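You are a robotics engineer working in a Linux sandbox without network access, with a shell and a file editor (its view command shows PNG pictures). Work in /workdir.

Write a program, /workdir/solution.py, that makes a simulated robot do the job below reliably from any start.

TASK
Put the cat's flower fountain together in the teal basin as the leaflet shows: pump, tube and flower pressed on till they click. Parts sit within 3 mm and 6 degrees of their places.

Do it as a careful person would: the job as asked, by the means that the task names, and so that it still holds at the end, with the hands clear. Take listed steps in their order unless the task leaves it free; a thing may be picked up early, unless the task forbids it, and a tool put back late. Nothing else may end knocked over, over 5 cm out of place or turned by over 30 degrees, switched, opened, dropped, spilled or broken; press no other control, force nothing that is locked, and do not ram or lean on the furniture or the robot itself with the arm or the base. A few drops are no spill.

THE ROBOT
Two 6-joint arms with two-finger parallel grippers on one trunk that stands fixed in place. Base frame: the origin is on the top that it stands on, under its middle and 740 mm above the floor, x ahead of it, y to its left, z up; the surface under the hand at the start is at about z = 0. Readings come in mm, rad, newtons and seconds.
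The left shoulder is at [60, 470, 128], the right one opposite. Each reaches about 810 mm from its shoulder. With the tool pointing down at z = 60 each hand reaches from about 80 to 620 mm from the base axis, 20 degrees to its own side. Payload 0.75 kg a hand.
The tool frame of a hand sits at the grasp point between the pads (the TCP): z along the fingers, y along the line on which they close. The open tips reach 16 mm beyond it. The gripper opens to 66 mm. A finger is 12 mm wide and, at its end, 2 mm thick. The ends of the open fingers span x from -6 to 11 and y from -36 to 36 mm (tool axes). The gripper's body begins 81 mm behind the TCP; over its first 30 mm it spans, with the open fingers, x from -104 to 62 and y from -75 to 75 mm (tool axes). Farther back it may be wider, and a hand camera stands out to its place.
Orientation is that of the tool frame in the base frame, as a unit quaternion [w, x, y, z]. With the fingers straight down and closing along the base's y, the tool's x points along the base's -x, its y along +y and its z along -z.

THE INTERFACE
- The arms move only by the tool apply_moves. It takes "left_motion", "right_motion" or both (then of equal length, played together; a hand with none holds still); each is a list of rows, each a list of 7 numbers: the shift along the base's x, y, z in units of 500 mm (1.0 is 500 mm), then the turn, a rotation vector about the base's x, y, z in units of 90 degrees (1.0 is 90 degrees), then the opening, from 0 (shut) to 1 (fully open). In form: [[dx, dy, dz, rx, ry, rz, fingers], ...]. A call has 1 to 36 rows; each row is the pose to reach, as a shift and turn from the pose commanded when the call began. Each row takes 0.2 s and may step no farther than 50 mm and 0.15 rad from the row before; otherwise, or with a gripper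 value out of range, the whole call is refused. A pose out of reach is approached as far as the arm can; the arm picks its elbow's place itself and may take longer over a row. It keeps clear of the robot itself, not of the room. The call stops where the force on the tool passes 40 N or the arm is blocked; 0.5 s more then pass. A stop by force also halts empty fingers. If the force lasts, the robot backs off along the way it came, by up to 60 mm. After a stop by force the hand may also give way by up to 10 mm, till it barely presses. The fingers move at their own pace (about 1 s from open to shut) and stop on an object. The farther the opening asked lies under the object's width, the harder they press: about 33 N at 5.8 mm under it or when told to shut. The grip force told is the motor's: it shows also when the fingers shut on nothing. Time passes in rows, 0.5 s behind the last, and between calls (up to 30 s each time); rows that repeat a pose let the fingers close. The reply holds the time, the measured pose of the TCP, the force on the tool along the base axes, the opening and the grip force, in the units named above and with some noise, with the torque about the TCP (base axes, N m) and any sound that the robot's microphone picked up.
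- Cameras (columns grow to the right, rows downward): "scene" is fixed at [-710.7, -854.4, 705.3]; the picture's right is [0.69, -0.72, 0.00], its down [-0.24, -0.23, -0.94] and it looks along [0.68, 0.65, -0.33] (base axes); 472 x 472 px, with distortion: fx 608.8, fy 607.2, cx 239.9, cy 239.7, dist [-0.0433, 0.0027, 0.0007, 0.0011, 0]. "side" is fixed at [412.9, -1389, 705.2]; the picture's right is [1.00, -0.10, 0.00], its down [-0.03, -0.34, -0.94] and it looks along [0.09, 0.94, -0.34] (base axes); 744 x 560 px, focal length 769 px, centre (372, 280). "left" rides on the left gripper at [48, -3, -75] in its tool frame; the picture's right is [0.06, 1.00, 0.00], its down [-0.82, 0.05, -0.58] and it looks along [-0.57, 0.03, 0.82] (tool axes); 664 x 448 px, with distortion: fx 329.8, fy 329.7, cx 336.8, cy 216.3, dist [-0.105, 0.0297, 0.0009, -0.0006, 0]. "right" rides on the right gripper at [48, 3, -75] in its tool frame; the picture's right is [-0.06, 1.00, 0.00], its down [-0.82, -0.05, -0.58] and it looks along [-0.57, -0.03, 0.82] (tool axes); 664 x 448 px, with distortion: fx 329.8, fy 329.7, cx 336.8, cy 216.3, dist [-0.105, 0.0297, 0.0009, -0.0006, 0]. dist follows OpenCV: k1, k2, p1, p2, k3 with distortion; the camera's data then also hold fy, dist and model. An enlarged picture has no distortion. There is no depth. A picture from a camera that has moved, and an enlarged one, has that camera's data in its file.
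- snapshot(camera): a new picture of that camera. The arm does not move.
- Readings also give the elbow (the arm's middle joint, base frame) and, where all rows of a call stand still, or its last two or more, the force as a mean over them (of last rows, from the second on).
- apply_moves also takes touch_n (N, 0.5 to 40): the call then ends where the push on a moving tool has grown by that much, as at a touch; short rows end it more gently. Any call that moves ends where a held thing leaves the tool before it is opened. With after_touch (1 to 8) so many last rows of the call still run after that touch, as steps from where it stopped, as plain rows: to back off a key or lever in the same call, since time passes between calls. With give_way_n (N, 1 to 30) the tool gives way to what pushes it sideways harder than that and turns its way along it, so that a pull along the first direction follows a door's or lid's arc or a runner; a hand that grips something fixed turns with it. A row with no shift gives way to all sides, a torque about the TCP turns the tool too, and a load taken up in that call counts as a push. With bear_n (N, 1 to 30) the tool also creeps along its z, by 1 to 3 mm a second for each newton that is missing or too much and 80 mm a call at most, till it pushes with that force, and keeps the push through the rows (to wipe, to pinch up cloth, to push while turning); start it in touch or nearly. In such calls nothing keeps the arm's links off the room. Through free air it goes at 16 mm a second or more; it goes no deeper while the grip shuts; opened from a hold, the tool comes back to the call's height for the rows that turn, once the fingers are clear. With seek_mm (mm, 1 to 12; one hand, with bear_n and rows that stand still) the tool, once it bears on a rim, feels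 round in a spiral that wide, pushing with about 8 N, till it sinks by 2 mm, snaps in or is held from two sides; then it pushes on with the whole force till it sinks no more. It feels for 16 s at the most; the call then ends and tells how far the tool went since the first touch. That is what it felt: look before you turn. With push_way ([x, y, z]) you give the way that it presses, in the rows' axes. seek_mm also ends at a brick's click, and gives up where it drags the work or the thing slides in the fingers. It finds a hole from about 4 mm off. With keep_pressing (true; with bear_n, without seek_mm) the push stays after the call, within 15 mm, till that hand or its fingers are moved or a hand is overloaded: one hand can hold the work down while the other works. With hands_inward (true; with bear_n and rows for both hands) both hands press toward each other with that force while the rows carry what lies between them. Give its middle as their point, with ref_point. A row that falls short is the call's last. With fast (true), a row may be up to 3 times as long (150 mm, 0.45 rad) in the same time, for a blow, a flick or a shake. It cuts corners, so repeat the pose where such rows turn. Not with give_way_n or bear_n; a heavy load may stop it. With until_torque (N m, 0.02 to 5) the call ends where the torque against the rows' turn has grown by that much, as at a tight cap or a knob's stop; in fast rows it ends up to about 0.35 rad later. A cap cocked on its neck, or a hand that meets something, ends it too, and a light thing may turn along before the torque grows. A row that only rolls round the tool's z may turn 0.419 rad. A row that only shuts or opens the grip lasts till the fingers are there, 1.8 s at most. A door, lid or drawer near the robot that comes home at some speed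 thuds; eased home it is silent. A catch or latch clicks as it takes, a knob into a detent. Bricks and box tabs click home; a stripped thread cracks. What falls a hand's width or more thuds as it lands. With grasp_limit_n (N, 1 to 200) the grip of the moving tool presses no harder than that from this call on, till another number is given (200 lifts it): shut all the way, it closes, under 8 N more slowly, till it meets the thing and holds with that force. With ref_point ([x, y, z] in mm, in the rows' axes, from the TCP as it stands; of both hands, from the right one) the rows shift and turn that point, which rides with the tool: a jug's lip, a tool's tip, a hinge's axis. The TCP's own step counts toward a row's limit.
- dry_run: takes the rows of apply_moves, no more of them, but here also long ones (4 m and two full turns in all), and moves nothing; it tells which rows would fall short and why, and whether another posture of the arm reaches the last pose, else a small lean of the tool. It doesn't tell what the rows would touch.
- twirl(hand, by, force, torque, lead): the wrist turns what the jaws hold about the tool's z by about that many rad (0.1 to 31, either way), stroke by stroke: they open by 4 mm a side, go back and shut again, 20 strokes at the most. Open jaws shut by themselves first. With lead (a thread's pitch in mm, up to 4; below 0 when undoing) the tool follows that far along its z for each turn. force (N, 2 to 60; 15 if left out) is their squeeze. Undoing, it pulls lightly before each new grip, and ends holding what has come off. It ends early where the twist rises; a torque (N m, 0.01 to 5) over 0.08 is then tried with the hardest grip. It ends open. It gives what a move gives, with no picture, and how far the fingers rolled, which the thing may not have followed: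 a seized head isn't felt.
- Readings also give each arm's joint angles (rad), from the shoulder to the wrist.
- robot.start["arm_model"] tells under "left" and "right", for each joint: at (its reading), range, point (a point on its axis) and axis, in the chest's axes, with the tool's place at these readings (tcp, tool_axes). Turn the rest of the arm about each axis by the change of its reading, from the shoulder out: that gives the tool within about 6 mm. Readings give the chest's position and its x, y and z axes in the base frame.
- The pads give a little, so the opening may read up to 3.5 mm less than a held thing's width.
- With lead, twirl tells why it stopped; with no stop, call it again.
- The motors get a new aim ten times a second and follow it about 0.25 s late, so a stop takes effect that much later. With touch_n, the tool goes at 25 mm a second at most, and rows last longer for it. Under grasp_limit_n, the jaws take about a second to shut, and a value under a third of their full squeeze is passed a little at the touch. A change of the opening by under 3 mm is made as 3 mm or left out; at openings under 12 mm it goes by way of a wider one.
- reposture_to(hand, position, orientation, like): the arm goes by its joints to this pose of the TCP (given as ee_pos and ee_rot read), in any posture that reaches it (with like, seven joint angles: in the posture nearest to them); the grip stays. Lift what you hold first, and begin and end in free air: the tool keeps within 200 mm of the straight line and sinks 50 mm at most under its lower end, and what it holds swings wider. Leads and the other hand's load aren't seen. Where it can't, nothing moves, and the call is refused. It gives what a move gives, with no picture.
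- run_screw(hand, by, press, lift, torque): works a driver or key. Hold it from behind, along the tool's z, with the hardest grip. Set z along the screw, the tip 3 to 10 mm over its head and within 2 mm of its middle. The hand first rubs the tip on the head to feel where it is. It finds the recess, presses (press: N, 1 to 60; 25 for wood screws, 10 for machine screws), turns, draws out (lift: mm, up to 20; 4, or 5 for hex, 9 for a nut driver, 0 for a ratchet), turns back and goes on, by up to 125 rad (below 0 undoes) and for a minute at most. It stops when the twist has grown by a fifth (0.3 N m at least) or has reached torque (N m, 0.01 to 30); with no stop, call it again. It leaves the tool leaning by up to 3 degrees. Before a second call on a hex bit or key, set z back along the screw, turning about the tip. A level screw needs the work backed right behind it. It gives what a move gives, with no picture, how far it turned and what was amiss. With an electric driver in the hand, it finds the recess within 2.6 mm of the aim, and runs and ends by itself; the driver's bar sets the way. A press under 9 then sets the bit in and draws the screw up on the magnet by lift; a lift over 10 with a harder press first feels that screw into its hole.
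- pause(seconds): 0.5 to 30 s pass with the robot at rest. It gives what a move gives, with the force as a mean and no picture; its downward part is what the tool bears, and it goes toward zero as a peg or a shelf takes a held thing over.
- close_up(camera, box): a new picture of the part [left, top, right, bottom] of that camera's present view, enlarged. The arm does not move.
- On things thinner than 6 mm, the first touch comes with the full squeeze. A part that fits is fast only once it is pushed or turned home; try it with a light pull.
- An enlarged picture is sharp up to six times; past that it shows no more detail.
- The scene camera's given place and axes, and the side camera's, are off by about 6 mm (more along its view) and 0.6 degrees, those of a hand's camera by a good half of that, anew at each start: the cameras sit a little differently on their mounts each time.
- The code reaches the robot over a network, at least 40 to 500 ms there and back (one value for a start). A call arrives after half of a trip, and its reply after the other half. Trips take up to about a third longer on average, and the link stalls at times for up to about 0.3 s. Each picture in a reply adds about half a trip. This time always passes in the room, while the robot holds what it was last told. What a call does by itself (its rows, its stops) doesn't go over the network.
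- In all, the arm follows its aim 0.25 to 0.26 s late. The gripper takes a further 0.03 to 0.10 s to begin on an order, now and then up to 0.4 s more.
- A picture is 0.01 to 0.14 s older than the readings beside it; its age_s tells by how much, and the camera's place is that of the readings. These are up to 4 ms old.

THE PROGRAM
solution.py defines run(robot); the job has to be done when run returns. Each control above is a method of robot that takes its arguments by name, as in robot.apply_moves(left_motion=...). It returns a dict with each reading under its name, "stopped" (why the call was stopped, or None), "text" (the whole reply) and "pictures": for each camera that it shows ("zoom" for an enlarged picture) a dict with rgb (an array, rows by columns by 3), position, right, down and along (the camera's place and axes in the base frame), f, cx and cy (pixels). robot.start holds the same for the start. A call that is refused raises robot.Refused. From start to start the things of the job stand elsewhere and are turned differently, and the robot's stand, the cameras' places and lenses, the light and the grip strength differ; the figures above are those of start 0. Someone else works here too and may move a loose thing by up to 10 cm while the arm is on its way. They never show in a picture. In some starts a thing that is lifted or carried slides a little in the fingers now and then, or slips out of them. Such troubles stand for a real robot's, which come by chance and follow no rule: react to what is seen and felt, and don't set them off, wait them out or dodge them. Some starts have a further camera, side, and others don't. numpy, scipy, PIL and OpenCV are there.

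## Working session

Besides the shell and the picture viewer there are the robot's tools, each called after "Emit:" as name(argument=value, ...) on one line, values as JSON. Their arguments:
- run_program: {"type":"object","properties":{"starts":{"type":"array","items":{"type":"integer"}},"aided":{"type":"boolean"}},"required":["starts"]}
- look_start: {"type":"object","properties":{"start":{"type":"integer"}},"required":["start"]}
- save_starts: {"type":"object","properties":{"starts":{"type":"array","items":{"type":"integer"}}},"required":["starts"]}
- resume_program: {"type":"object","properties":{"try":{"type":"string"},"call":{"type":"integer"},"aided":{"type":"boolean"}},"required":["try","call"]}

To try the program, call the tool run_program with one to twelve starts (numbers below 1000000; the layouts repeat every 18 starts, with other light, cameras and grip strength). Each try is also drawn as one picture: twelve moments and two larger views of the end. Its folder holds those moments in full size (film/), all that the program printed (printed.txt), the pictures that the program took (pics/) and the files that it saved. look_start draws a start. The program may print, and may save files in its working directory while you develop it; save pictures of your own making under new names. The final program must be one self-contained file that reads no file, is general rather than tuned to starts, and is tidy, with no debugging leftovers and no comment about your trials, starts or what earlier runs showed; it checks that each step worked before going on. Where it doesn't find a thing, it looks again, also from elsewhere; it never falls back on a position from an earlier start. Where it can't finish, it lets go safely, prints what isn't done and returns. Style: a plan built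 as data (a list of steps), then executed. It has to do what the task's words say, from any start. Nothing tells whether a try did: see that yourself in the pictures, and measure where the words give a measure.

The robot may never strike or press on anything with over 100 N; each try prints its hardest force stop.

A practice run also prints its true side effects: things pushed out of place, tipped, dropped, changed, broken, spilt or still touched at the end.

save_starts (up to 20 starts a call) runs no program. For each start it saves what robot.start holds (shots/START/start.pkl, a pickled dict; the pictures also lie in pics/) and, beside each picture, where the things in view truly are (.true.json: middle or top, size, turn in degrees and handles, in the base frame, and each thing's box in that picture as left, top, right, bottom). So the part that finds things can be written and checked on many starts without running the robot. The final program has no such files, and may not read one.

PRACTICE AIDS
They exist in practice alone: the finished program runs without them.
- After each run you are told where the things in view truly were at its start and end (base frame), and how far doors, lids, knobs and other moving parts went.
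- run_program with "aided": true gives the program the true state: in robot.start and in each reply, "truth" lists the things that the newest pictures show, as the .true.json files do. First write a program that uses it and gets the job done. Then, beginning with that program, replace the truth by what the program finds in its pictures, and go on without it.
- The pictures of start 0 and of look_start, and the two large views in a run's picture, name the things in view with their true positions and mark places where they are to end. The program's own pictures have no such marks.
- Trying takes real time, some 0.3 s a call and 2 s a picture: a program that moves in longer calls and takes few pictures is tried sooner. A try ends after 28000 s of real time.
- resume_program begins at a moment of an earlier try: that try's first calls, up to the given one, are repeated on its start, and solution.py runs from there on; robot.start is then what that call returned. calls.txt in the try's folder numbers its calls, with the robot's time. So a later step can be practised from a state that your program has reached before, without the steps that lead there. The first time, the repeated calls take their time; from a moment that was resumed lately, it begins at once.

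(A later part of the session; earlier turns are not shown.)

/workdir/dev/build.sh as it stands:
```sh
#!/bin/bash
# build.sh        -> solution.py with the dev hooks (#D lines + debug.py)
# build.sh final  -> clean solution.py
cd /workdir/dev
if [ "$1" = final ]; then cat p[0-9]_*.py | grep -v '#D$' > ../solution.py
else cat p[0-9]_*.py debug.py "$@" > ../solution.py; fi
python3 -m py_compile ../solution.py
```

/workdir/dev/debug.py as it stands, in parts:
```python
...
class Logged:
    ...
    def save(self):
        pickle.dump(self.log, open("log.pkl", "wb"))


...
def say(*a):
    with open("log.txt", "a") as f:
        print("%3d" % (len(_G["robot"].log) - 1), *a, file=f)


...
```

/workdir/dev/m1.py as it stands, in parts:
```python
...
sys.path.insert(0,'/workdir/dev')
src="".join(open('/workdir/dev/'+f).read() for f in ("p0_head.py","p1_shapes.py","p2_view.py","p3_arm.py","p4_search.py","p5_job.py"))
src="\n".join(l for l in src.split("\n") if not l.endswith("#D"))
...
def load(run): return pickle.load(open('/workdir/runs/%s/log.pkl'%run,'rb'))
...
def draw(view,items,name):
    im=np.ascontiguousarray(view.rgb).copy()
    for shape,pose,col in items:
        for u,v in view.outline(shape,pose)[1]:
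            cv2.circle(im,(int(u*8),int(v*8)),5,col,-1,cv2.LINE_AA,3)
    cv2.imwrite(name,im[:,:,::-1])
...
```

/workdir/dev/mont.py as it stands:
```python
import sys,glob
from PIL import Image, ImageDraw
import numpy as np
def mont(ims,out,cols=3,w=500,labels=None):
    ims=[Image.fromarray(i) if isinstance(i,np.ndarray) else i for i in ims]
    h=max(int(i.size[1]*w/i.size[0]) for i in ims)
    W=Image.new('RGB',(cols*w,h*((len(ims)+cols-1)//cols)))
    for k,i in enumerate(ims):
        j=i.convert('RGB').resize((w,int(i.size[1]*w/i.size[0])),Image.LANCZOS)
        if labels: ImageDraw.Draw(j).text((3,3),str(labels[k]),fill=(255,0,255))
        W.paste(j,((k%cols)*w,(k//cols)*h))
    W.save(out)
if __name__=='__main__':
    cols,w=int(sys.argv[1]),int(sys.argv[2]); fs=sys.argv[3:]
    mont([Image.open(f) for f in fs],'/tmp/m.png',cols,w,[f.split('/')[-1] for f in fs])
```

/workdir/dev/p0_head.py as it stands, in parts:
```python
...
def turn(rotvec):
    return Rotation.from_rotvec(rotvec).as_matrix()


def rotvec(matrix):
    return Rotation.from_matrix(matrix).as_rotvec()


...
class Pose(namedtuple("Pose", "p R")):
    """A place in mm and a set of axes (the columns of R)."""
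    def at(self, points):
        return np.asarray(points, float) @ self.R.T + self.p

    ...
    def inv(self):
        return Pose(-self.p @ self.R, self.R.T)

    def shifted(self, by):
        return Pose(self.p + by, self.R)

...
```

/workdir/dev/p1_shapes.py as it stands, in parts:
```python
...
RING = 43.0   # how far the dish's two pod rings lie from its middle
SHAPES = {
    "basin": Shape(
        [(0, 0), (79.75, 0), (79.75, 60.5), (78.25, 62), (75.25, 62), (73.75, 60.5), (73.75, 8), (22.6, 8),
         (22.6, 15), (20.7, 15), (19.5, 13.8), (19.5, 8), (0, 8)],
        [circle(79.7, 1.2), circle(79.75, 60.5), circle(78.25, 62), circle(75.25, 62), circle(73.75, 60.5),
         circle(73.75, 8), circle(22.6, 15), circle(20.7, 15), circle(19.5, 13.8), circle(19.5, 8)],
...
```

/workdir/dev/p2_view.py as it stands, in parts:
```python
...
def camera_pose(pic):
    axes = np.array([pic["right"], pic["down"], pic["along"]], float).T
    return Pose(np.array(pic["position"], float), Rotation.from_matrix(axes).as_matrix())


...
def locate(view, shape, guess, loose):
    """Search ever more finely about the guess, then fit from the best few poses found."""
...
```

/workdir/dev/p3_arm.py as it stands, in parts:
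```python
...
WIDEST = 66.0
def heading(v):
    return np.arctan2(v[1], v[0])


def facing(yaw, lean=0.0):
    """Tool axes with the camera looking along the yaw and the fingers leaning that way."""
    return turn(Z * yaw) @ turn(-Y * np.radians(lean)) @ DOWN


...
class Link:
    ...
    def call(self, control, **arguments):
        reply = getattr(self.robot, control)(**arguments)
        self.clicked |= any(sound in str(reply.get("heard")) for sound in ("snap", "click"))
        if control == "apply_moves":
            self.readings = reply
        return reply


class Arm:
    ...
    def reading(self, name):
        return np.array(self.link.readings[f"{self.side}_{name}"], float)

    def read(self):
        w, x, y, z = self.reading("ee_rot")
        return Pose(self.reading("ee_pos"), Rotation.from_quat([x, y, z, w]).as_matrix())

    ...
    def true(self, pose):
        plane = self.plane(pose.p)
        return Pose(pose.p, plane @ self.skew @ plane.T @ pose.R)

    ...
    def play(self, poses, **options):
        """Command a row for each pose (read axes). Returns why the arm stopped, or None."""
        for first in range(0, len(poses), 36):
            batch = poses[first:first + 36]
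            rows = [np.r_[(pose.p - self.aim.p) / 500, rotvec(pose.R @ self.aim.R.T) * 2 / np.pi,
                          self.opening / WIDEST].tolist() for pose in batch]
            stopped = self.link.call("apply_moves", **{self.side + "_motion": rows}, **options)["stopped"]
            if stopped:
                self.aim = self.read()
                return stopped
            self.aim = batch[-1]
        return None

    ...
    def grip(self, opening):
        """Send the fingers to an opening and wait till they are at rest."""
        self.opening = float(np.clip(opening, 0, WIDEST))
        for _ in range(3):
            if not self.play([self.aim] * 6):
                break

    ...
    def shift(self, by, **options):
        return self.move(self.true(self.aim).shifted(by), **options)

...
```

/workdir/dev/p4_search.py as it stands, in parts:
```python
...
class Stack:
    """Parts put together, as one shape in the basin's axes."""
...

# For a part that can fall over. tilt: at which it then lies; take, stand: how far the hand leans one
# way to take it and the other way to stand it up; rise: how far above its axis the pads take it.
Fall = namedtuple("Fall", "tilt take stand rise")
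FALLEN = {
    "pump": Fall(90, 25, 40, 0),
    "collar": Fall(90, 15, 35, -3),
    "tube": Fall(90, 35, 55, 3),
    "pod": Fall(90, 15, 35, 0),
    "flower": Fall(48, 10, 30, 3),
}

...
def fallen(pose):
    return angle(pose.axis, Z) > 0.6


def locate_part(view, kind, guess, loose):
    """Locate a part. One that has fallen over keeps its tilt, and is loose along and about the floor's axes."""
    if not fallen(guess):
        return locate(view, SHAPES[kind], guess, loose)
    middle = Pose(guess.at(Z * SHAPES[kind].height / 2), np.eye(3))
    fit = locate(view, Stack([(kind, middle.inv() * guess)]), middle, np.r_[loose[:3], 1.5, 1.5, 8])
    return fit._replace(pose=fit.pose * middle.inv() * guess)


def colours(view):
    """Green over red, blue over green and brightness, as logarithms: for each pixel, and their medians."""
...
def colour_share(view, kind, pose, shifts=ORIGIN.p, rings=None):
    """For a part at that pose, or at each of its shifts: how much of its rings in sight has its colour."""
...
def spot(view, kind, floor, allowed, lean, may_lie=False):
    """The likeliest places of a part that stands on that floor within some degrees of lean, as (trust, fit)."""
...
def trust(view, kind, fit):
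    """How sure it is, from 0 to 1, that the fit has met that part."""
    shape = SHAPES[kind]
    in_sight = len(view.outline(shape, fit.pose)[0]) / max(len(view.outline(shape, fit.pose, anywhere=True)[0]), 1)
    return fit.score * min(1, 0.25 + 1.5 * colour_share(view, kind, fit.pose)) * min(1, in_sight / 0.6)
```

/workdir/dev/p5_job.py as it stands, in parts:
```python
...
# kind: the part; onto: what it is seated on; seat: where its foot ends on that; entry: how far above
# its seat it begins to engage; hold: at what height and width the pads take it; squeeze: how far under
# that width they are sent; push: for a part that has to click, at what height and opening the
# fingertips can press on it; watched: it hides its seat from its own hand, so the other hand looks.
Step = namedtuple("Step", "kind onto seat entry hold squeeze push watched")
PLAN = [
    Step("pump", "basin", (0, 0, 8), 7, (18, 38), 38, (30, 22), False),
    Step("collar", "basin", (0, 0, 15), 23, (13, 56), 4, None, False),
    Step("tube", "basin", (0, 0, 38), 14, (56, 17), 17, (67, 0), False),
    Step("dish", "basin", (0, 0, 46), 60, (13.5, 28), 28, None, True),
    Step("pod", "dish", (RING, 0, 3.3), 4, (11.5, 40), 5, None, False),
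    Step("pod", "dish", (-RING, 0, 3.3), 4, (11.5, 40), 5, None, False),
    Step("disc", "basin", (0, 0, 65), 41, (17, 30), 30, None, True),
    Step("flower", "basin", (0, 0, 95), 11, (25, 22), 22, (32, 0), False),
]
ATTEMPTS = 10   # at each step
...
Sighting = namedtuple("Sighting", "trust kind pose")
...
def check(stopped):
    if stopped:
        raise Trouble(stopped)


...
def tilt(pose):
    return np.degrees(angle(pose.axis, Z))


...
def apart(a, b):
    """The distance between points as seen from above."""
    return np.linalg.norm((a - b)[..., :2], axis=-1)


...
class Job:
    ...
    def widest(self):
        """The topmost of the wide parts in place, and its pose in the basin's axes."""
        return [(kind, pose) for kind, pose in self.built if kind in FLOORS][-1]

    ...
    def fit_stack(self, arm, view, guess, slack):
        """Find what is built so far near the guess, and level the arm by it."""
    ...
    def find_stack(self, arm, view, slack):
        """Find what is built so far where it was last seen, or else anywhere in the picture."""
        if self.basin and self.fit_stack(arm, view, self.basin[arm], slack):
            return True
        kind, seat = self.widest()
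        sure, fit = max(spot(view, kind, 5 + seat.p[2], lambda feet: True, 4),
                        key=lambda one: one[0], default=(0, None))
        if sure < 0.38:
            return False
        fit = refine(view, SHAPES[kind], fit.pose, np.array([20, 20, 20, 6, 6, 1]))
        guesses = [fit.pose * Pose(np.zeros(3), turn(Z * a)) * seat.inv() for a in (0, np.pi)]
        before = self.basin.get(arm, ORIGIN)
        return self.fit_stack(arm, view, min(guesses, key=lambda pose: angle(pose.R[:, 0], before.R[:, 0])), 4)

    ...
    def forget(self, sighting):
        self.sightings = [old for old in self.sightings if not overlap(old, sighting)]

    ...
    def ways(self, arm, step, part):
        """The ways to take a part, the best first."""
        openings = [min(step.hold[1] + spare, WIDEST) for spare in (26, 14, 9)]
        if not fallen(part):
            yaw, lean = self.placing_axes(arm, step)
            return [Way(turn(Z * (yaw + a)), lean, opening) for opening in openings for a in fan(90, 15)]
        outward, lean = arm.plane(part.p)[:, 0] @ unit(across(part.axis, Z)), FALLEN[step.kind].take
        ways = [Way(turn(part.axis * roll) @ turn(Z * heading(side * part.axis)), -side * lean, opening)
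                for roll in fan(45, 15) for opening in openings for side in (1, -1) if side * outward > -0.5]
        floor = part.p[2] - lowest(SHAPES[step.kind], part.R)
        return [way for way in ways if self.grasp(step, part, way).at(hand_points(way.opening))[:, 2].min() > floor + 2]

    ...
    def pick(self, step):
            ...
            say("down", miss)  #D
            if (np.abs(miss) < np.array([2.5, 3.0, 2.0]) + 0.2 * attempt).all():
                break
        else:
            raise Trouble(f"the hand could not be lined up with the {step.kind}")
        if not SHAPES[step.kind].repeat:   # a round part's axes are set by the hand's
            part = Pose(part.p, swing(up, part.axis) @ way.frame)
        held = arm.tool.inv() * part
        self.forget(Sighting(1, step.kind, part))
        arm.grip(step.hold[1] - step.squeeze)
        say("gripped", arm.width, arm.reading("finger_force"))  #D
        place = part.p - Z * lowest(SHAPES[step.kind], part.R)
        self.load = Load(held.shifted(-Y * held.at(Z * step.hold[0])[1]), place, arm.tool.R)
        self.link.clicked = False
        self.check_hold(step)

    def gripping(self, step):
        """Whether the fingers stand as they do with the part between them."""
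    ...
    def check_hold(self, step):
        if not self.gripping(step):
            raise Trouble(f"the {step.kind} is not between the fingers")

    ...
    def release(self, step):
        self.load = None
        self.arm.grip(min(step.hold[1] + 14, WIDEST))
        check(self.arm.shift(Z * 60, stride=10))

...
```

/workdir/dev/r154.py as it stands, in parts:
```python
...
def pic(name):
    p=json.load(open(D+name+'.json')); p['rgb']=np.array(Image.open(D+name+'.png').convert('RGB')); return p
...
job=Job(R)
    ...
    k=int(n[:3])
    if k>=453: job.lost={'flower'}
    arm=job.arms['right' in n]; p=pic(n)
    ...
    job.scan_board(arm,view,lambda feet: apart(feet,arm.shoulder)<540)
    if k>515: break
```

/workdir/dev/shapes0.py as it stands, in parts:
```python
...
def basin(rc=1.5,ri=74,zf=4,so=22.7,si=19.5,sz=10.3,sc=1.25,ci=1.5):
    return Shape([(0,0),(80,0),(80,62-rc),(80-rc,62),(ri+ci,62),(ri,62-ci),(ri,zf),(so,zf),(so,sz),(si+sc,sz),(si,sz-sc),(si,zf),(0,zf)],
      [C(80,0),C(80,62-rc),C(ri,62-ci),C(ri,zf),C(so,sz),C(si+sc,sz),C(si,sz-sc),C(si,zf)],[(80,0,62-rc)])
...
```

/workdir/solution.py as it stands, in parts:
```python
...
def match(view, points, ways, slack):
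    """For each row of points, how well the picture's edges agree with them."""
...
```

```bash
cd /workdir
sed -e 's/if k>=453: job.lost/if k>=383: job.lost/' -e 's/if k>515: break/if k>447: break/' dev/r154.py > /tmp/r154b.py; python3 /tmp/r154b.py | cut -c1-120; python3 - <<'E'
import pickle,glob
for f in sorted(glob.glob('/workdir/shots/*/start.pkl'))[:18]:
    s=pickle.load(open(f,'rb')); print(s['chest position'],end=' ')
E
grep -h "spot .*trust" runs/0{29,30,31,33,34,35,38}_start*/log.txt | awk '{print $4, $(NF-5), $(NF-4), $(NF-3), $(NF-2),$(NF-1),$NF}' | grep -E "^(flower|tube)" | sort | uniq | head -70 | tr '\n' ';'
```

```text
basin [251.0, 9.0, 39.0]
383_left tool [205.00  98.00 184.00] stack True [249.52   6.64   7.38] skew [-1.86 -0.60 -0.00] tint [-0.06 -0.15]
388_right tool [ 327.00 -130.00  276.00] stack True [262.88   6.13   8.77] skew [ 2.29 -2.46  0.00] tint [-0.06 -0.13]
391_right tool [ 268.00 -206.00  278.00] stack True [262.76   2.48   5.95] skew [ 2.60 -1.64 -0.02] tint [-0.08 -0.15]
394_right tool [ 212.00 -277.00  281.00] stack True [267.55   1.17   7.86] skew [ 2.34 -2.11 -0.01] tint [-0.05 -0.13]
400_left tool [324.00 129.00 280.00] stack True [247.95  14.33   5.99] skew [-1.56 -0.38  0.00] tint [-0.07 -0.14]
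403_left tool [265.00 205.00 280.00] stack True [244.56  12.83   3.52] skew [-1.25 -0.03  0.01] tint [-0.06 -0.12]
406_left tool [208.00 276.00 284.00] stack True [240.00   7.10   0.38] skew [-1.93  0.30  0.01] tint [-0.06 -0.12]
411_right tool [ 157.00 -306.00  280.00] stack True [265.28   0.87   7.14] skew [ 3.23 -1.52 -0.04] tint [-0.05 -0.15]
    zoom None at [ 193.89 -220.41   12.29] tilt 48
    note 0.47 [ 193.88 -219.95   11.00] tilt 49
414_right tool [ 148.00 -152.00  278.00] stack True [266.95   0.35   9.01] skew [ 2.29 -1.88 -0.01] tint [-0.07 -0.15]
417_right tool [ 436.00 -330.00  277.00] stack False [266.95   0.35   9.01] skew [ 2.29 -1.88 -0.01] tint [-0.05 -0.12]
420_right tool [ 300.00 -384.00  281.00] stack True [263.74  -3.75   2.67] skew [ 1.32 -1.93  0.00] tint [-0.04 -0.13]
424_right tool [  40.00 -210.00  280.00] stack True [280.70  -0.45  -5.67] skew [ 1.69  0.35 -0.03] tint [-0.08 -0.14]
    zoom None at [ 171.73 -232.17    4.45] tilt 52
    note 0.55 [ 171.52 -232.42    4.76] tilt 53
427_right tool [ 243.00 -418.00  280.00] stack False [280.70  -0.45  -5.67] skew [ 1.69  0.35 -0.03] tint [-0.04 -0.09]
432_left tool [154.00 304.00 284.00] stack True [238.85   4.44   3.07] skew [-0.95 -0.04  0.01] tint [-0.06 -0.11]
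435_left tool [145.00 151.00 281.00] stack True [247.05   3.79   7.03] skew [-1.95 -0.43  0.00] tint [-0.07 -0.15]
438_left tool [433.00 329.00 281.00] stack False [247.05   3.79   7.03] skew [-1.95 -0.43  0.00] tint [-0.06 -0.11]
441_left tool [295.00 381.00 283.00] stack True [236.97  14.04  16.77] skew [-2.97 -1.64 -0.01] tint [-0.06 -0.11]
445_left tool [ 37.00 210.00 282.00] stack True [247.19  -4.94   3.32] skew [-1.59 -0.26  0.00] tint [-0.09 -0.15]
448_left tool [239.00 417.00 284.00] stack False [247.19  -4.94   3.32] skew [-1.59 -0.26  0.00] tint [-0.07 -0.13]
[-0.1, 0.1, 127.9] [-0.2, 0.0, 128.1] [-0.0, 0.1, 127.9] [0.0, 0.1, 128.0] [0.1, 0.0, 128.2] [0.0, -0.1, 128.0] [0.0, -0.1, 128.0] [-0.1, -0.0, 128.1] [-0.2, -0.1, 128.0] [-0.1, -0.2, 128.1] [0.1, 0.2, 128.1] [-0.1, 0.2, 128.0] [-0.2, -0.2, 127.9] [0.1, -0.2, 128.1] [0.2, 0.1, 128.2] [-0.2, 0.1, 128.0] [-0.1, -0.1, 128.1] [-0.0, -0.1, 128.1] flower 0.29 at [ 158.0 -273.0 4.0];flower 0.29 at [ 159.0 -272.0 4.0];flower 0.53 at [ 167.0 -260.0 7.0];flower 0.56 at [ 172.0 -262.0 9.0];flower 0.64 at [ 167.0 -231.0 6.0];flower 0.66 at [ 166.0 -231.0 6.0];flower 0.67 at [ 168.0 -233.0 4.0];flower 0.73 at [ 163.0 -256.0 6.0];flower 0.74 at [ 167.0 -257.0 7.0];flower 0.74 at [ 195.0 -222.0 12.0];flower 0.75 at [ 93.0 -337.0 5.0];flower 0.76 at [ 194.0 -216.0 15.0];flower 0.77 at [ 192.0 -198.0 5.0];flower 0.83 at [ 128.0 -157.0 8.0];flower 0.92 at [ 130.0 -166.0 3.0];flower 0.92 at [ 192.0 -195.0 5.0];flower 0.93 at [ 159.0 -188.0 6.0];flower 0.93 at [ 186.0 -196.0 5.0];flower 0.93 at [ 194.0 -216.0 5.0];flower 0.94 at [ 154.0 -191.0 5.0];flower trust 0.20 at [543.0 252.0 4.0];flower trust 0.21 at [553.0 252.0 -4.0];tube 0.28 at [ 324.0 -395.0 17.0];tube 0.31 at [ 327.0 -449.0 21.0];tube 0.31 at [ 359.0 -423.0 9.0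];tube 0.32 at [ 316.0 -471.0 13.0];tube 0.32 at [ 347.0 -434.0 9.0];tube 0.34 at [ 370.0 -435.0 10.0];tube 0.34 at [ 453.0 -396.0 16.0];tube 0.35 at [ 353.0 -419.0 20.0];tube 0.35 at [ 385.0 -463.0 31.0];tube 0.36 at [ 329.0 -484.0 7.0];tube 0.36 at [ 384.0 -473.0 21.0];tube 0.38 at [ 282.0 -470.0 4.0];tube 0.38 at [ 335.0 -458.0 15.0];tube 0.38 at [ 368.0 -429.0 16.0];tube 0.38 at [ 384.0 -462.0 17.0];tube 0.40 at [ 340.0 -460.0 20.0];tube 0.40 at [ 351.0 -418.0 23.0];tube 0.43 at [ 368.0 -419.0 9.0];tube 0.53 at [ 364.0 -410.0 24.0];tube 0.74 at [ 3.0 97.0 26.0];tube trust 0.34 at [151.0 214.0 1.0];tube trust 0.51 at [175.0 161.0 10.0];tube trust 0.55 at [143.0 207.0 13.0];tube trust 0.58 at [166.0 172.0 15.0];tube trust 0.59 at [131.0 227.0 17.0];tube trust 0.59 at [214.0 162.0 13.0];tube trust 0.60 at [139.0 217.0 12.0];tube trust 0.61 at [166.0 171.0 15.0];tube trust 0.82 at [202.0 210.0 8.0];tube trust 0.84 at [133.0 215.0 16.0];tube trust 0.85 at [202.0 226.0 18.0];tube trust 0.85 at [56.0 44.0 10.0];tube trust 0.86 at [183.0 193.0 17.0];tube trust 0.88 at [-3.0 73.0 9.0];tube trust 0.88 at [140.0 214.0 15.0];tube trust 0.88 at [175.0 156.0 15.0];tube trust 0.88 at [175.0 157.0 15.0];tube trust 0.89 at [175.0 156.0 14.0];tube trust 0.89 at [192.0 206.0 8.0];tube trust 0.89 at [53.0 53.0 8.0];tube trust 0.89 at [53.0 53.0 9.0];tube trust 0.90 at [177.0 245.0 7.0];tube trust 0.91 at [174.0 213.0 7.0];tube trust 0.92 at [141.0 211.0 17.0];tube trust 0.92 at [174.0 213.0 7.0];
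```

```bash
cd /workdir; python3 dev/mont.py 3 500 runs/040_start154/pics/{391_right,394_right,411_right,414_right,420_right,424_right}.png
```

```text
(no output)
```

View /tmp/m.png

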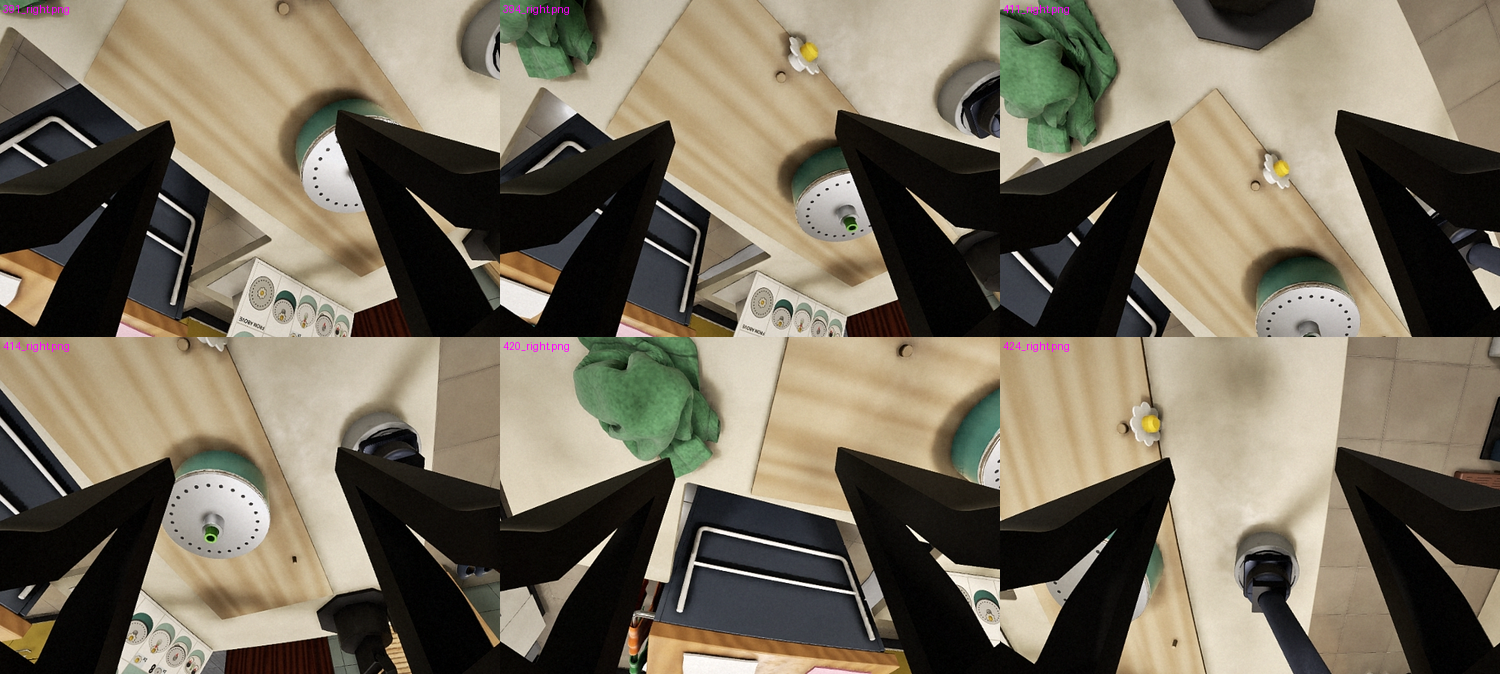

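```bash
cd /workdir; cat > /tmp/r154c.py <<'E'
src_=open('/workdir/dev/r154.py').read().split('for i,n in enumerate(names)')[0]
exec(src_)
print([t for t in st['truth'] if 'spout' in t['name']])
for n in ('394_right','411_right','424_right'):
    arm=job.arms[1]; p=pic(n)
    tool=camera_pose(p)*arm.listed_mount.inv()
    q=Rotation.from_matrix(tool.R).as_quat()
    job.link.readings[arm.side+'_ee_pos']=tool.p; job.link.readings[arm.side+'_ee_rot']=np.r_[q[3],q[:3]]
    view=arm.view(p); view.tint=arm.tint=colours(view)[1][:2]
    job.find_stack(arm,view,10)
    res=spot(view,'flower',job.basin[arm].p[2],lambda f: apart(f,job.basin[arm].p)>85,1.5,True)
    items=[]
    for t,f in res:
        print(n,'trust %.2f score %.2f colour %.2f'%(t,f.score,colour_share(view,'flower',f.pose)),f.pose.p,'tilt %.0f'%tilt(f.pose),'axis',f.pose.axis)
        items.append((SHAPES['flower'],f.pose,(255,0,0)))
    seen,med=colours(view)
    rgb=view.rgb.astype(int); m=(rgb[...,0]-rgb[...,2]>120)&(rgb[...,1]-rgb[...,2]>100); m[300:]=0
    v,u=np.nonzero(m); print('  yellow px',len(u),np.percentile(seen[m]-np.r_[view.tint,med[2]],[10,50,90],axis=0).T.tolist())
    draw(view,items,'/tmp/t.png'); im=Image.open('/tmp/t.png'); cu,cv=int(np.median(u)),int(np.median(v))
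    im.crop((cu-60,cv-50,cu+60,cv+50)).resize((600,500),Image.LANCZOS).save('/tmp/t_%s.png'%n)
E
python3 /tmp/r154c.py | cut -c1-400; python3 dev/mont.py 3 450 /tmp/t_394_right.png /tmp/t_411_right.png /tmp/t_424_right.png; cat dev/tipdata.py | head -60; cat dev/f2.py | head -60
```

```text
basin [251.0, 9.0, 39.0]
[{'name': 'flower spout', 'centre': [209.0, -208.0, 24.0], 'size': [54.0, 54.0, 32.0], 'yaw': -84.0, 'tilt': 0, 'foot_top_z': [8.0, 40.0]}]
394_right trust 0.43 score 0.43 colour 0.96 [ 192.86 -217.96   12.04] tilt 49 axis [-0.74 -0.15  0.65]
394_right trust 0.14 score 0.16 colour 0.45 [ 347.56 -322.82   18.03] tilt 48 axis [ 0.34 -0.66  0.67]
394_right trust 0.21 score 0.25 colour 0.41 [ 162.18 -195.79   15.50] tilt 47 axis [0.66 0.31 0.68]
  yellow px 354 [[-0.10816745758056641, -0.07489562034606934, -0.051352310180664065], [-0.9193259716033936, -0.8414509296417236, -0.7143944263458252], [-0.31141138076782227, -0.19104814529418945, -0.08190388679504396]]
411_right trust 0.43 score 0.43 colour 0.96 [ 190.94 -221.22   14.30] tilt 49 axis [-0.75 -0.06  0.66]
411_right trust 0.24 score 0.28 colour 0.42 [184.46  29.90  17.60] tilt 48 axis [-0.63 -0.40  0.66]
411_right trust 0.25 score 0.28 colour 0.42 [189.49 -80.24  21.46] tilt 49 axis [-0.67 -0.34  0.66]
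  yellow px 286 [[-0.11081480979919434, -0.06882143020629883, -0.04377245903015137], [-0.8856992721557617, -0.8195111751556396, -0.64676833152771], [-0.27336883544921875, -0.14282608032226562, -0.04157876968383789]]
424_right trust 0.53 score 0.53 colour 0.90 [ 198.99 -218.24   11.96] tilt 50 axis [-0.76  0.03  0.65]
424_right trust 0.17 score 0.23 colour 0.43 [181.35 -88.87  23.04] tilt 48 axis [-0.50  0.55  0.67]
424_right trust 0.07 score 0.08 colour 0.46 [ 330.67 -300.89   22.37] tilt 48 axis [0.74 0.01 0.67]
  yellow px 392 [[-0.07499103546142578, -0.04724621772766113, -0.014663362503051742], [-0.9588616847991943, -0.825946569442749, -0.6624836921691895], [-0.29837908744812014, -0.18253564834594727, -0.028595972061157226]]
from data import *
import vt
vt.say=lambda *a:None
RUNS=['026_start100','027_start103','028_start102']
def tviews(r):
    out=[]
    for v in pickle.load(open('/workdir/runs/%s/views.pkl'%r,'rb')):
        w=View(v['pic'],Pose(*v['camera'])); w.tool=Pose(*v['tool'])
        w.covered=np.unpackbits(v['covered'])[:w.covered.size].reshape(w.covered.shape)
        w.tint=colours(w)[1][:2]; w.meta=v; w.basin=Pose(*v['basin']); out.append(w)
    return out
from tipdata import *
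import time,sys
ims=[];lab=[]
for r in [RUNS[int(a)] for a in sys.argv[1:]]:
    V=tviews(r)
    T={}
    for v in V:
        for t in v.meta['truth'] or []:
            if t['name'] in SHORT and 20<t.get('tilt',0)<160 and t['centre'][2]>0: T[SHORT[t['name']]]=t
    out={}
    for i,v in enumerate(V):
        if v.meta.get('zoom'): continue
        for k,t in T.items():
            c=np.array(t['centre'],float)
            if not (v.shows(v.project(c)) and np.linalg.norm(c-v.camera.p)<520): continue
            F=spot(v,k,v.basin.p[2]-4,lambda f:apart(f,c)<90,1.5,lying(k))
            if not F: out.setdefault(k,[]).append('%d:none'%i); continue
            s,q=max(F,key=lambda o:o[0])
            txt='%d:%.2f(d%.0f z%.0f h%.0f)'%(i,s,apart(q.pose.at(Z*SHAPES[k].height/2),c),q.pose.at(Z*SHAPES[k].height/2)[2]-v.basin.p[2]+8-c[2],np.degrees(heading(q.pose.axis)))
            for w in V[i+1:i+3]:
                if not w.meta.get('zoom'): break
                if w.meta['zoom']==k:
                    z=locate_part(w,k,q.pose,np.array([2,2,3,1,1,2]))
                    txt+=' Z%.2f(h%.0f t%.0f)'%(trust(v,k,z),np.degrees(heading(z.pose.axis)),tilt(z.pose))
                    ims.append(draw(w,[(SHAPES[k],z.pose)])); lab.append(r+k+' %.2f'%z.score)
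            out.setdefault(k,[]).append(txt)
    for k in out: print(r[:3],k,'; '.join(out[k]),flush=True)
mont(ims,'/tmp/m%s.png'%sys.argv[1],4,400,lab)
```

View /tmp/m.png

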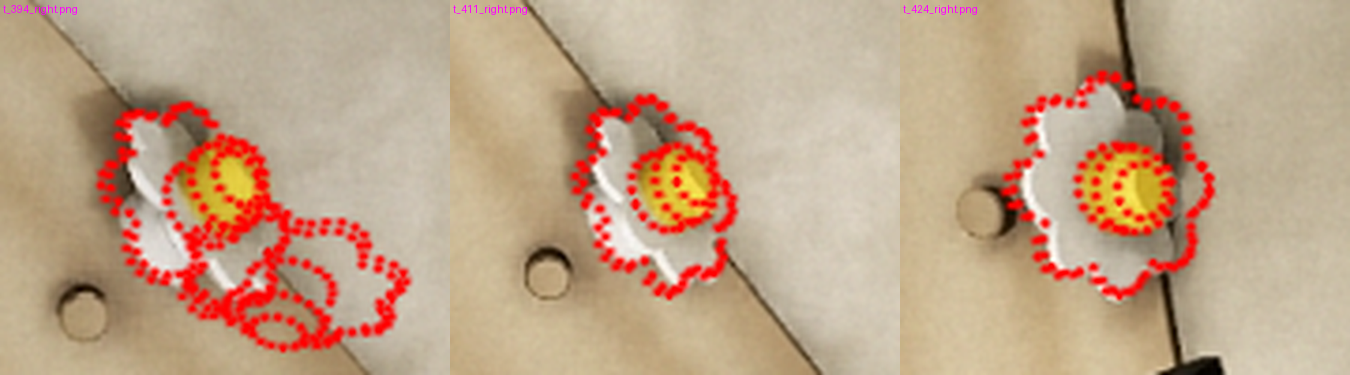

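```bash
cd /workdir/dev; for f in p3_arm p4_search p5_job; do cp $f.py old_${f}_040.txt; done; python3 - <<'E'
def sub(f,a,b):
    s=open(f).read(); assert s.count(a)==1,(f,a,s.count(a)); open(f,'w').write(s.replace(a,b))
# fallen tilt
sub('p4_search.py','''# For a part that can fall over. tilt: at which it then lies; take, stand: how far the hand leans one
# way to take it and the other way to stand it up; rise: how far above its axis the pads take it.
Fall = namedtuple("Fall", "tilt take stand rise")
FALLEN = {
    "pump": Fall(90, 25, 40, 0),
    "collar": Fall(90, 15, 35, -3),
    "tube": Fall(90, 35, 55, 3),
    "pod": Fall(90, 15, 35, 0),
    "flower": Fall(48, 10, 30, 3),
}''','''# For a part that can fall over. tilt, sway: at which angle it then lies, and how far that varies;
# take, stand: how far the hand leans one way to take it and the other way to stand it up; rise: how
# far above its axis the pads take it.
Fall = namedtuple("Fall", "tilt sway take stand rise")
FALLEN = {
    "pump": Fall(90, 1.5, 25, 40, 0),
    "collar": Fall(90, 1.5, 15, 35, -3),
    "tube": Fall(90, 1.5, 35, 55, 3),
    "pod": Fall(90, 1.5, 15, 35, 0),
    "flower": Fall(52, 8, 10, 30, 3),
}''')
sub('p4_search.py','''    """Locate a part. One that has fallen over keeps its tilt, and is loose along and about the floor's axes."""''','''    """Locate a part. One that has fallen over is loose along and about the floor's axes."""''')
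sub('p4_search.py','''    middle = Pose(guess.at(Z * SHAPES[kind].height / 2), np.eye(3))
    fit = locate(view, Stack([(kind, middle.inv() * guess)]), middle, np.r_[loose[:3], 1.5, 1.5, 8])''','''    middle, sway = Pose(guess.at(Z * SHAPES[kind].height / 2), turn(Z * heading(guess.axis))), FALLEN[kind].sway
    fit = locate(view, Stack([(kind, middle.inv() * guess)]), middle, np.r_[loose[:3], 1.5, sway, 8])''')
E
cd ..; python3 /tmp/r154c.py | grep -v yellow | cut -c1-200; python3 dev/mont.py 3 450 /tmp/t_394_right.png /tmp/t_411_right.png /tmp/t_424_right.png; cat dev/vt.py | head -20
```

```text
basin [251.0, 9.0, 39.0]
[{'name': 'flower spout', 'centre': [209.0, -208.0, 24.0], 'size': [54.0, 54.0, 32.0], 'yaw': -84.0, 'tilt': 0, 'foot_top_z': [8.0, 40.0]}]
394_right trust 0.72 score 0.72 colour 0.96 [ 194.98 -219.99   16.55] tilt 71 axis [-0.94 -0.05  0.33]
394_right trust 0.14 score 0.16 colour 0.44 [ 348.16 -322.89   17.58] tilt 49 axis [ 0.34 -0.68  0.65]
394_right trust 0.26 score 0.32 colour 0.38 [ 160.86 -184.77   22.13] tilt 79 axis [0.87 0.45 0.20]
411_right trust 0.75 score 0.75 colour 0.95 [ 194.79 -219.48   18.07] tilt 71 axis [-0.94 -0.08  0.33]
411_right trust 0.69 score 0.79 colour 0.41 [146.41 -98.12  30.34] tilt 84 axis [0.99 0.08 0.11]
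411_right trust 0.64 score 0.75 colour 0.40 [136.99  17.67  27.23] tilt 83 axis [0.99 0.08 0.12]
424_right trust 0.80 score 0.80 colour 0.86 [ 202.36 -215.64   21.03] tilt 71 axis [-0.94 -0.08  0.32]
424_right trust 0.24 score 0.35 colour 0.44 [194.34 -65.66  27.58] tilt 74 axis [-0.87 -0.41  0.27]
424_right trust 0.72 score 0.79 colour 0.44 [136.88  32.55  28.84] tilt 68 axis [0.92 0.07 0.38]
import sys,pickle,json,glob
sys.path.insert(0,'/workdir/dev')
import numpy as np
np.set_printoptions(suppress=True,linewidth=200,precision=2)
for f in sorted(glob.glob('/workdir/dev/p[0-9]_*.py')): exec(compile(open(f).read(),f,'exec'))
from mont import mont
def draw(view,items,k=1,crop=None):
    im=cv2.resize(view.rgb,None,fx=k,fy=k,interpolation=cv2.INTER_CUBIC)
    allp=[]
    for n,(shape,pose) in enumerate(items):
        own,px,nr=view.outline(shape,pose,gap=6)
        allp.append(px)
        for u,v in px: cv2.circle(im,(int(((u+.5)*k-.5)*8),int(((v+.5)*k-.5)*8)),6,[(255,0,0),(255,0,255),(0,255,0)][n%3],-1,cv2.LINE_AA,3)
    if crop is not None and len(np.vstack(allp)):
        a=np.vstack(allp); lo=np.maximum(a.min(0)-crop,0)*k; hi=(a.max(0)+crop)*k
        im=im[int(lo[1]):int(hi[1]),int(lo[0]):int(hi[0])]
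    return im
def truth(s):
    th={}
    for f in sorted(glob.glob(f'/workdir/shots/{s}/pics/*.true.json')):
```

View /tmp/m.png

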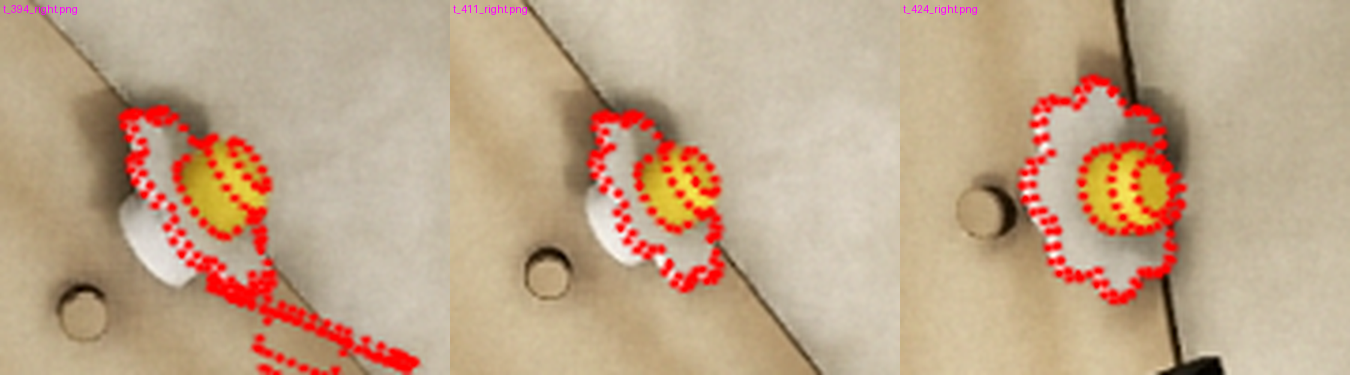

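```bash
cd /workdir/dev; python3 - <<'E'
def sub(f,a,b):
    s=open(f).read(); assert s.count(a)==1,(f,a,s.count(a)); open(f,'w').write(s.replace(a,b))
sub('p4_search.py','''    return fit.score * min(1, 0.25 + 1.5 * colour_share(view, kind, fit.pose)) * min(1, in_sight / 0.6)''',
'''    colour = 1.5 * colour_share(view, kind, fit.pose) + (0 if fallen(fit.pose) else 0.25)
    return fit.score * min(1, colour) * min(1, in_sight / 0.6)''')
# out of reach
sub('p3_arm.py','''            stopped = self.link.call("apply_moves", **{self.side + "_motion": rows}, **options)["stopped"]
            if stopped:
                self.aim = self.read()
                return stopped
''','''            reply = self.link.call("apply_moves", **{self.side + "_motion": rows}, **options)
            stopped = reply["stopped"] or next((line for line in reply["text"].splitlines()
                                                if "out of reach" in line), None)
            if stopped:
                self.aim = self.read()
                return stopped
''')
# flower hold and opening
sub('p5_job.py','''# its seat it begins to engage; hold: at what height and width the pads take it; squeeze: how far under
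# that width they are sent; push: for a part that has to click, at what height and opening the
# fingertips can press on it; watched: it hides its seat from its own hand, so the other hand looks.
Step = namedtuple("Step", "kind onto seat entry hold squeeze push watched")
PLAN = [
    Step("pump", "basin", (0, 0, 8), 7, (18, 38), 38, (30, 22), False),
    Step("collar", "basin", (0, 0, 15), 23, (13, 56), 4, None, False),
    Step("tube", "basin", (0, 0, 38), 14, (56, 17), 17, (67, 0), False),
    Step("dish", "basin", (0, 0, 46), 60, (13.5, 28), 28, None, True),
    Step("pod", "dish", (RING, 0, 3.3), 4, (11.5, 40), 5, None, False),
    Step("pod", "dish", (-RING, 0, 3.3), 4, (11.5, 40), 5, None, False),
    Step("disc", "basin", (0, 0, 65), 41, (17, 30), 30, None, True),
    Step("flower", "basin", (0, 0, 95), 11, (25, 22), 22, (32, 0), False),
]''','''# its seat it begins to engage; hold: at what height and width the pads take it; span: how far they
# open for it at most (over the flower they stay within its petals); squeeze: how far under its width
# they are sent; push: for a part that has to click, at what height and opening the fingertips can
# press on it; watched: it hides its seat from its own hand, so the other hand looks.
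Step = namedtuple("Step", "kind onto seat entry hold span squeeze push watched")
PLAN = [
    Step("pump", "basin", (0, 0, 8), 7, (18, 38), 64, 38, (30, 22), False),
    Step("collar", "basin", (0, 0, 15), 23, (13, 56), 66, 4, None, False),
    Step("tube", "basin", (0, 0, 38), 14, (56, 17), 43, 17, (67, 0), False),
    Step("dish", "basin", (0, 0, 46), 60, (13.5, 28), 54, 28, None, True),
    Step("pod", "dish", (RING, 0, 3.3), 4, (11.5, 40), 66, 5, None, False),
    Step("pod", "dish", (-RING, 0, 3.3), 4, (11.5, 40), 66, 5, None, False),
    Step("disc", "basin", (0, 0, 65), 41, (17, 30), 56, 30, None, True),
    Step("flower", "basin", (0, 0, 95), 11, (26, 22), 36, 22, (32, 0), False),
]''')
sub('p5_job.py','''        openings = [min(step.hold[1] + spare, WIDEST) for spare in (26, 14, 9)]''','''        openings = np.minimum([step.span, step.hold[1] + 14, step.hold[1] + 9], step.span)''')
# a wrong grip is let go where it is
sub('p5_job.py','''        self.forget(Sighting(1, step.kind, part))
        arm.grip(step.hold[1] - step.squeeze)
        say("gripped", arm.width, arm.reading("finger_force"))  #D
        place''','''        arm.grip(step.hold[1] - step.squeeze)
        say("gripped", arm.width, arm.reading("finger_force"))  #D
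        self.check_hold(step)
        self.forget(Sighting(1, step.kind, part))
        place''')
sub('p5_job.py','''        self.link.clicked = False
        self.check_hold(step)

    def gripping''','''        self.link.clicked = False

    def gripping''')
sub('p5_job.py','''        self.arm.grip(min(step.hold[1] + 14, WIDEST))
        check(self.arm.shift(Z * 60, stride=10))''','''        self.arm.grip(max(step.hold[1] + 14, self.arm.width + 10))
        check(self.arm.shift(Z * 60, stride=10))''')
# the basin stays near where it stood
sub('p5_job.py','''        """Find what is built so far where it was last seen, or else anywhere in the picture."""
        if self.basin and self.fit_stack(arm, view, self.basin[arm], slack):
            return True
        kind, seat = self.widest()
        sure, fit = max(spot(view, kind, 5 + seat.p[2], lambda feet: True, 4),
                        key=lambda one: one[0], default=(0, None))''','''        """Find what is built so far where it was last seen, or else round that place."""
        if self.basin and self.fit_stack(arm, view, self.basin[arm], slack):
            return True

        def allowed(feet):   # farther off, the leaflet's drawings could pass for it
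            return apart(feet, self.basin[arm].p) < 140 if self.basin else feet[:, 0] < 480

        kind, seat = self.widest()
        sure, fit = max(spot(view, kind, 5 + seat.p[2], allowed, 4), key=lambda one: one[0], default=(0, None))''')
E
cd ..; python3 /tmp/r154c.py | grep -v yellow | cut -c1-200; cd dev; (timeout 550 python3 f2.py 0 & timeout 550 python3 f2.py 1 2; wait) 2>&1 | cut -c1-900; python3 - <<'E'
import json,glob
xs=[]
for s in range(18):
    for f in glob.glob(f'/workdir/shots/{s}/pics/*.true.json'):
        d=json.load(open(f)); T=d if isinstance(d,list) else d.get('things',d)
        for t in (T if isinstance(T,list) else []):
            if 'basin' in t.get('name',''): xs.append((s,*[round(v) for v in (t.get('centre') or t.get('middle'))[:2]]))
print(sorted(set(xs)))
E
```

```text
basin [251.0, 9.0, 39.0]
[{'name': 'flower spout', 'centre': [209.0, -208.0, 24.0], 'size': [54.0, 54.0, 32.0], 'yaw': -84.0, 'tilt': 0, 'foot_top_z': [8.0, 40.0]}]
394_right trust 0.72 score 0.72 colour 0.96 [ 194.98 -219.99   16.55] tilt 71 axis [-0.94 -0.05  0.33]
394_right trust 0.11 score 0.11 colour 0.49 [ 356.39 -337.57    7.28] tilt 1 axis [ 0.00 -0.02  1.00]
394_right trust 0.18 score 0.32 colour 0.38 [ 160.86 -184.77   22.13] tilt 79 axis [0.87 0.45 0.20]
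411_right trust 0.75 score 0.75 colour 0.95 [ 194.79 -219.48   18.07] tilt 71 axis [-0.94 -0.08  0.33]
411_right trust 0.49 score 0.79 colour 0.41 [146.41 -98.12  30.34] tilt 84 axis [0.99 0.08 0.11]
411_right trust 0.45 score 0.75 colour 0.40 [136.99  17.67  27.23] tilt 83 axis [0.99 0.08 0.12]
424_right trust 0.80 score 0.80 colour 0.86 [ 202.36 -215.64   21.03] tilt 71 axis [-0.94 -0.08  0.32]
424_right trust 0.17 score 0.35 colour 0.44 [194.34 -65.66  27.58] tilt 74 axis [-0.87 -0.41  0.27]
424_right trust 0.53 score 0.79 colour 0.44 [136.88  32.55  28.84] tilt 68 axis [0.92 0.07 0.38]
027 tube 2:0.60(d9 z-8 h98) Z0.58(h97 t89); 5:0.75(d12 z-2 h-83) Z0.84(h-83 t90); 7:0.73(d13 z-2 h-83); 8:0.85(d14 z8 h98); 11:0.75(d7 z0 h-83); 12:0.83(d16 z-14 h-84); 21:0.61(d38 z6 h-90)
027 pump 5:0.76(d21 z-8 h-65); 8:0.72(d10 z3 h-65) Z0.70(h-66 t91); 12:none; 24:0.65(d22 z0 h-7)
027 flower 17:0.71(d11 z-5 h-18) Z0.71(h-19 t48); 19:0.68(d10 z-4 h-17) Z0.74(h-18 t48); 24:0.60(d12 z-4 h-18); 25:0.14(d47 z-5 h132)
026 pump 1:0.68(d3 z-8 h-29) Z0.85(h-29 t89); 3:0.72(d13 z7 h-31) Z0.55(h-28 t87); 6:0.67(d6 z-3 h-29); 8:0.76(d8 z-9 h-29); 10:0.70(d11 z-5 h-23); 19:0.63(d14 z-1 h90)
026 tube 3:0.82(d4 z-3 h-58) Z0.82(h-58 t90); 6:0.82(d2 z-1 h-57) Z0.85(h-57 t90); 8:0.89(d6 z-3 h123); 11:0.82(d10 z-12 h-57); 12:0.81(d12 z2 h-57); 13:0.30(d13 z-11 h126); 19:0.65(d20 z2 h-57)
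026 flower 15:0.62(d11 z-0 h-114) Z0.73(h-113 t48); 17:0.64(d15 z-1 h-114) Z0.72(h-113 t48); 22:0.64(d25 z8 h-116); 23:0.58(d9 z3 h-115)
028 collar 0:0.70(d10 z-1 h-78) Z0.74(h-78 t90); 3:0.63(d12 z-8 h-77) Z0.69(h-78 t89); 6:0.73(d18 z-0 h-76); 7:0.69(d23 z2 h-76); 8:0.74(d24 z-5 h-76); 9:0.81(d12 z-1 h-78); 12:0.81(d29 z-4 h-77); 13:0.77(d6 z-5 h94)
028 pump 0:0.77(d9 z2 h-106) Z0.84(h-109 t91); 3:0.88(d14 z-17 h-108) Z0.83(h-108 t89); 6:0.75(d16 z-2 h-109); 7:0.79(d17 z-8 h-109); 8:0.68(d6 z1 h-109); 10:0.75(d31 z-10 h-107); 13:0.19(d7 z-6 h133); 19:0.66(d28 z-13 h71); 22:0.72(d16 z5 h68)
028 flower 15:0.58(d7 z-1 h174) Z0.66(h174 t48); 17:0.56(d3 z-0 h174) Z0.66(h174 t48); 22:0.72(d8 z5 h174); 23:0.55(d9 z2 h174)
[(0, 254, -19), (1, 217, 13), (2, 236, 54), (3, 274, -33), (4, 269, 17), (5, 271, 17), (6, 226, 13), (7, 267, 14), (8, 265, -25), (9, 270, 15), (10, 251, 9), (11, 265, 22), (12, 271, -13), (13, 260, 9), (14, 248, 10), (15, 260, 14), (16, 212, 41), (17, 231, 47)]
```

```bash
cd /workdir; cat > /tmp/y.py <<'E'
import pickle,glob,re,collections
n=0;seen=0
for f in sorted(glob.glob('runs/*/log.pkl')):
    if not re.match(r'runs/0(0[1-9]|1[5678]|20|21)',f): continue
    try: L=pickle.load(open(f,'rb'))
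    except Exception as e: continue
    n+=1
    for i,x in enumerate(L):
        if len(x)<3: continue
        if x[0]=='dry_run' and seen<4: seen+=1; print(f,i,{k:v for k,v in x[2].items() if k!='truth'})
        if x[0]=='apply_moves' and 'out of reach' in x[2].get('text',''): print(f,i,[l for l in x[2]['text'].split('\n') if 'reach' in l])
print(n)
E
timeout 550 python3 /tmp/y.py | cut -c1-700; grep -l dry_run dev/*.py runs/*/solution.py | head; grep -h -i -A3 "dry" runs/00*/printed.txt | head -20 | cut -c1-400; ls dev/states; cat dev/e_mis.py dev/e_tip.py | head -70
```

```text
runs/015_start2/log.pkl 247 ['left hand out of reach, approached as far as the arm can: row 13 (row 13: the arm is stretched; short by 14.0 mm and 0.122 rad)']
62
020_start121_193.pkl
021_start134_318.pkl
021_start137_338.pkl
025_start100_86.pkl
025_start101_103.pkl
025_start102_101.pkl
025_start103_102.pkl


MISCHIEF.update({(212, 41): {"tube": -0.6}, (260, 14): {"flower": -0.7}, (248, 10): {"tube": -0.9}, (226, 13): {"flower": -1.0, "tube": -0.4}})


def assemble(robot):
    job = Job(robot)
    job.explore()
    dice = np.random.default_rng(int(abs(job.basin[job.arm].p[0]) * 1000))
    for kind in ("flower", "tube", "pump", "collar", "pod"):
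        step = next(s for s in PLAN if s.kind == kind)
        try:
            if not job.search(lambda: job.sighted(kind)): continue
            job.pick(step, job.sighted(kind)[0])
            arm = job.arm
            check(arm.shift(Z * (150 - arm.tool.p[2]), stride=15))
            plane = arm.plane(arm.tool.p)
            a = dice.uniform(-1.2, 1.2)
            tip = turn(plane @ np.array([np.sin(a), np.cos(a), 0]) * np.radians(dice.uniform(55, 65)))
            check(arm.move(Pose(arm.tool.p + plane @ (0, 0, -25), tip @ arm.tool.R)))
            arm.grip(WIDEST)
            job.load = None
            check(arm.shift(Z * 70))
        except Trouble as t:
            say("TROUBLE", t)
            job.recover(step)
    say("LOOKOUTS")
    for arm in job.arms:
        job.park(job.other(arm))
        for lookout in LOOKOUTS:
            goal = job.post(arm, *lookout, 280)
            job.travel(arm, goal)
            report(arm, goal, "lookout %s" % (lookout,))
            view = arm.look()
            job.find_stack(arm, view, 10)
            _G.setdefault("views", []).append(dict(side=arm.side, lookout=lookout, pic=_G["robot"].log[-1][2]["pictures"][arm.side], camera=tuple(view.camera), tool=tuple(view.tool),
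                covered=np.packbits(view.covered), basin=tuple(job.basin[arm]), truth=_G["robot"].truth))
    pickle.dump(_G["views"], open("views.pkl", "wb"))
```

```bash
cd /workdir/dev
cat > e_dry.py <<'E'


def assemble(robot):
    job = Job(robot)
    arm = job.arms[0]
    for p, yaw, lean in (((250, 150, 60), -1.0, 10), ((17, 75, 30), -1.6, 25), ((650, -100, 60), -0.8, 0)):
        goal = Pose(np.array(p, float), facing(yaw, lean))
        rows = [np.r_[(g.p - arm.aim.p) / 500, rotvec(g.R @ arm.aim.R.T) * 2 / np.pi, 1].tolist() for g in (goal.shifted(Z * 130), goal)]
        print(robot.dry_run(left_motion=rows))
E
./build.sh e_dry.py
```

```text
(no output)
```

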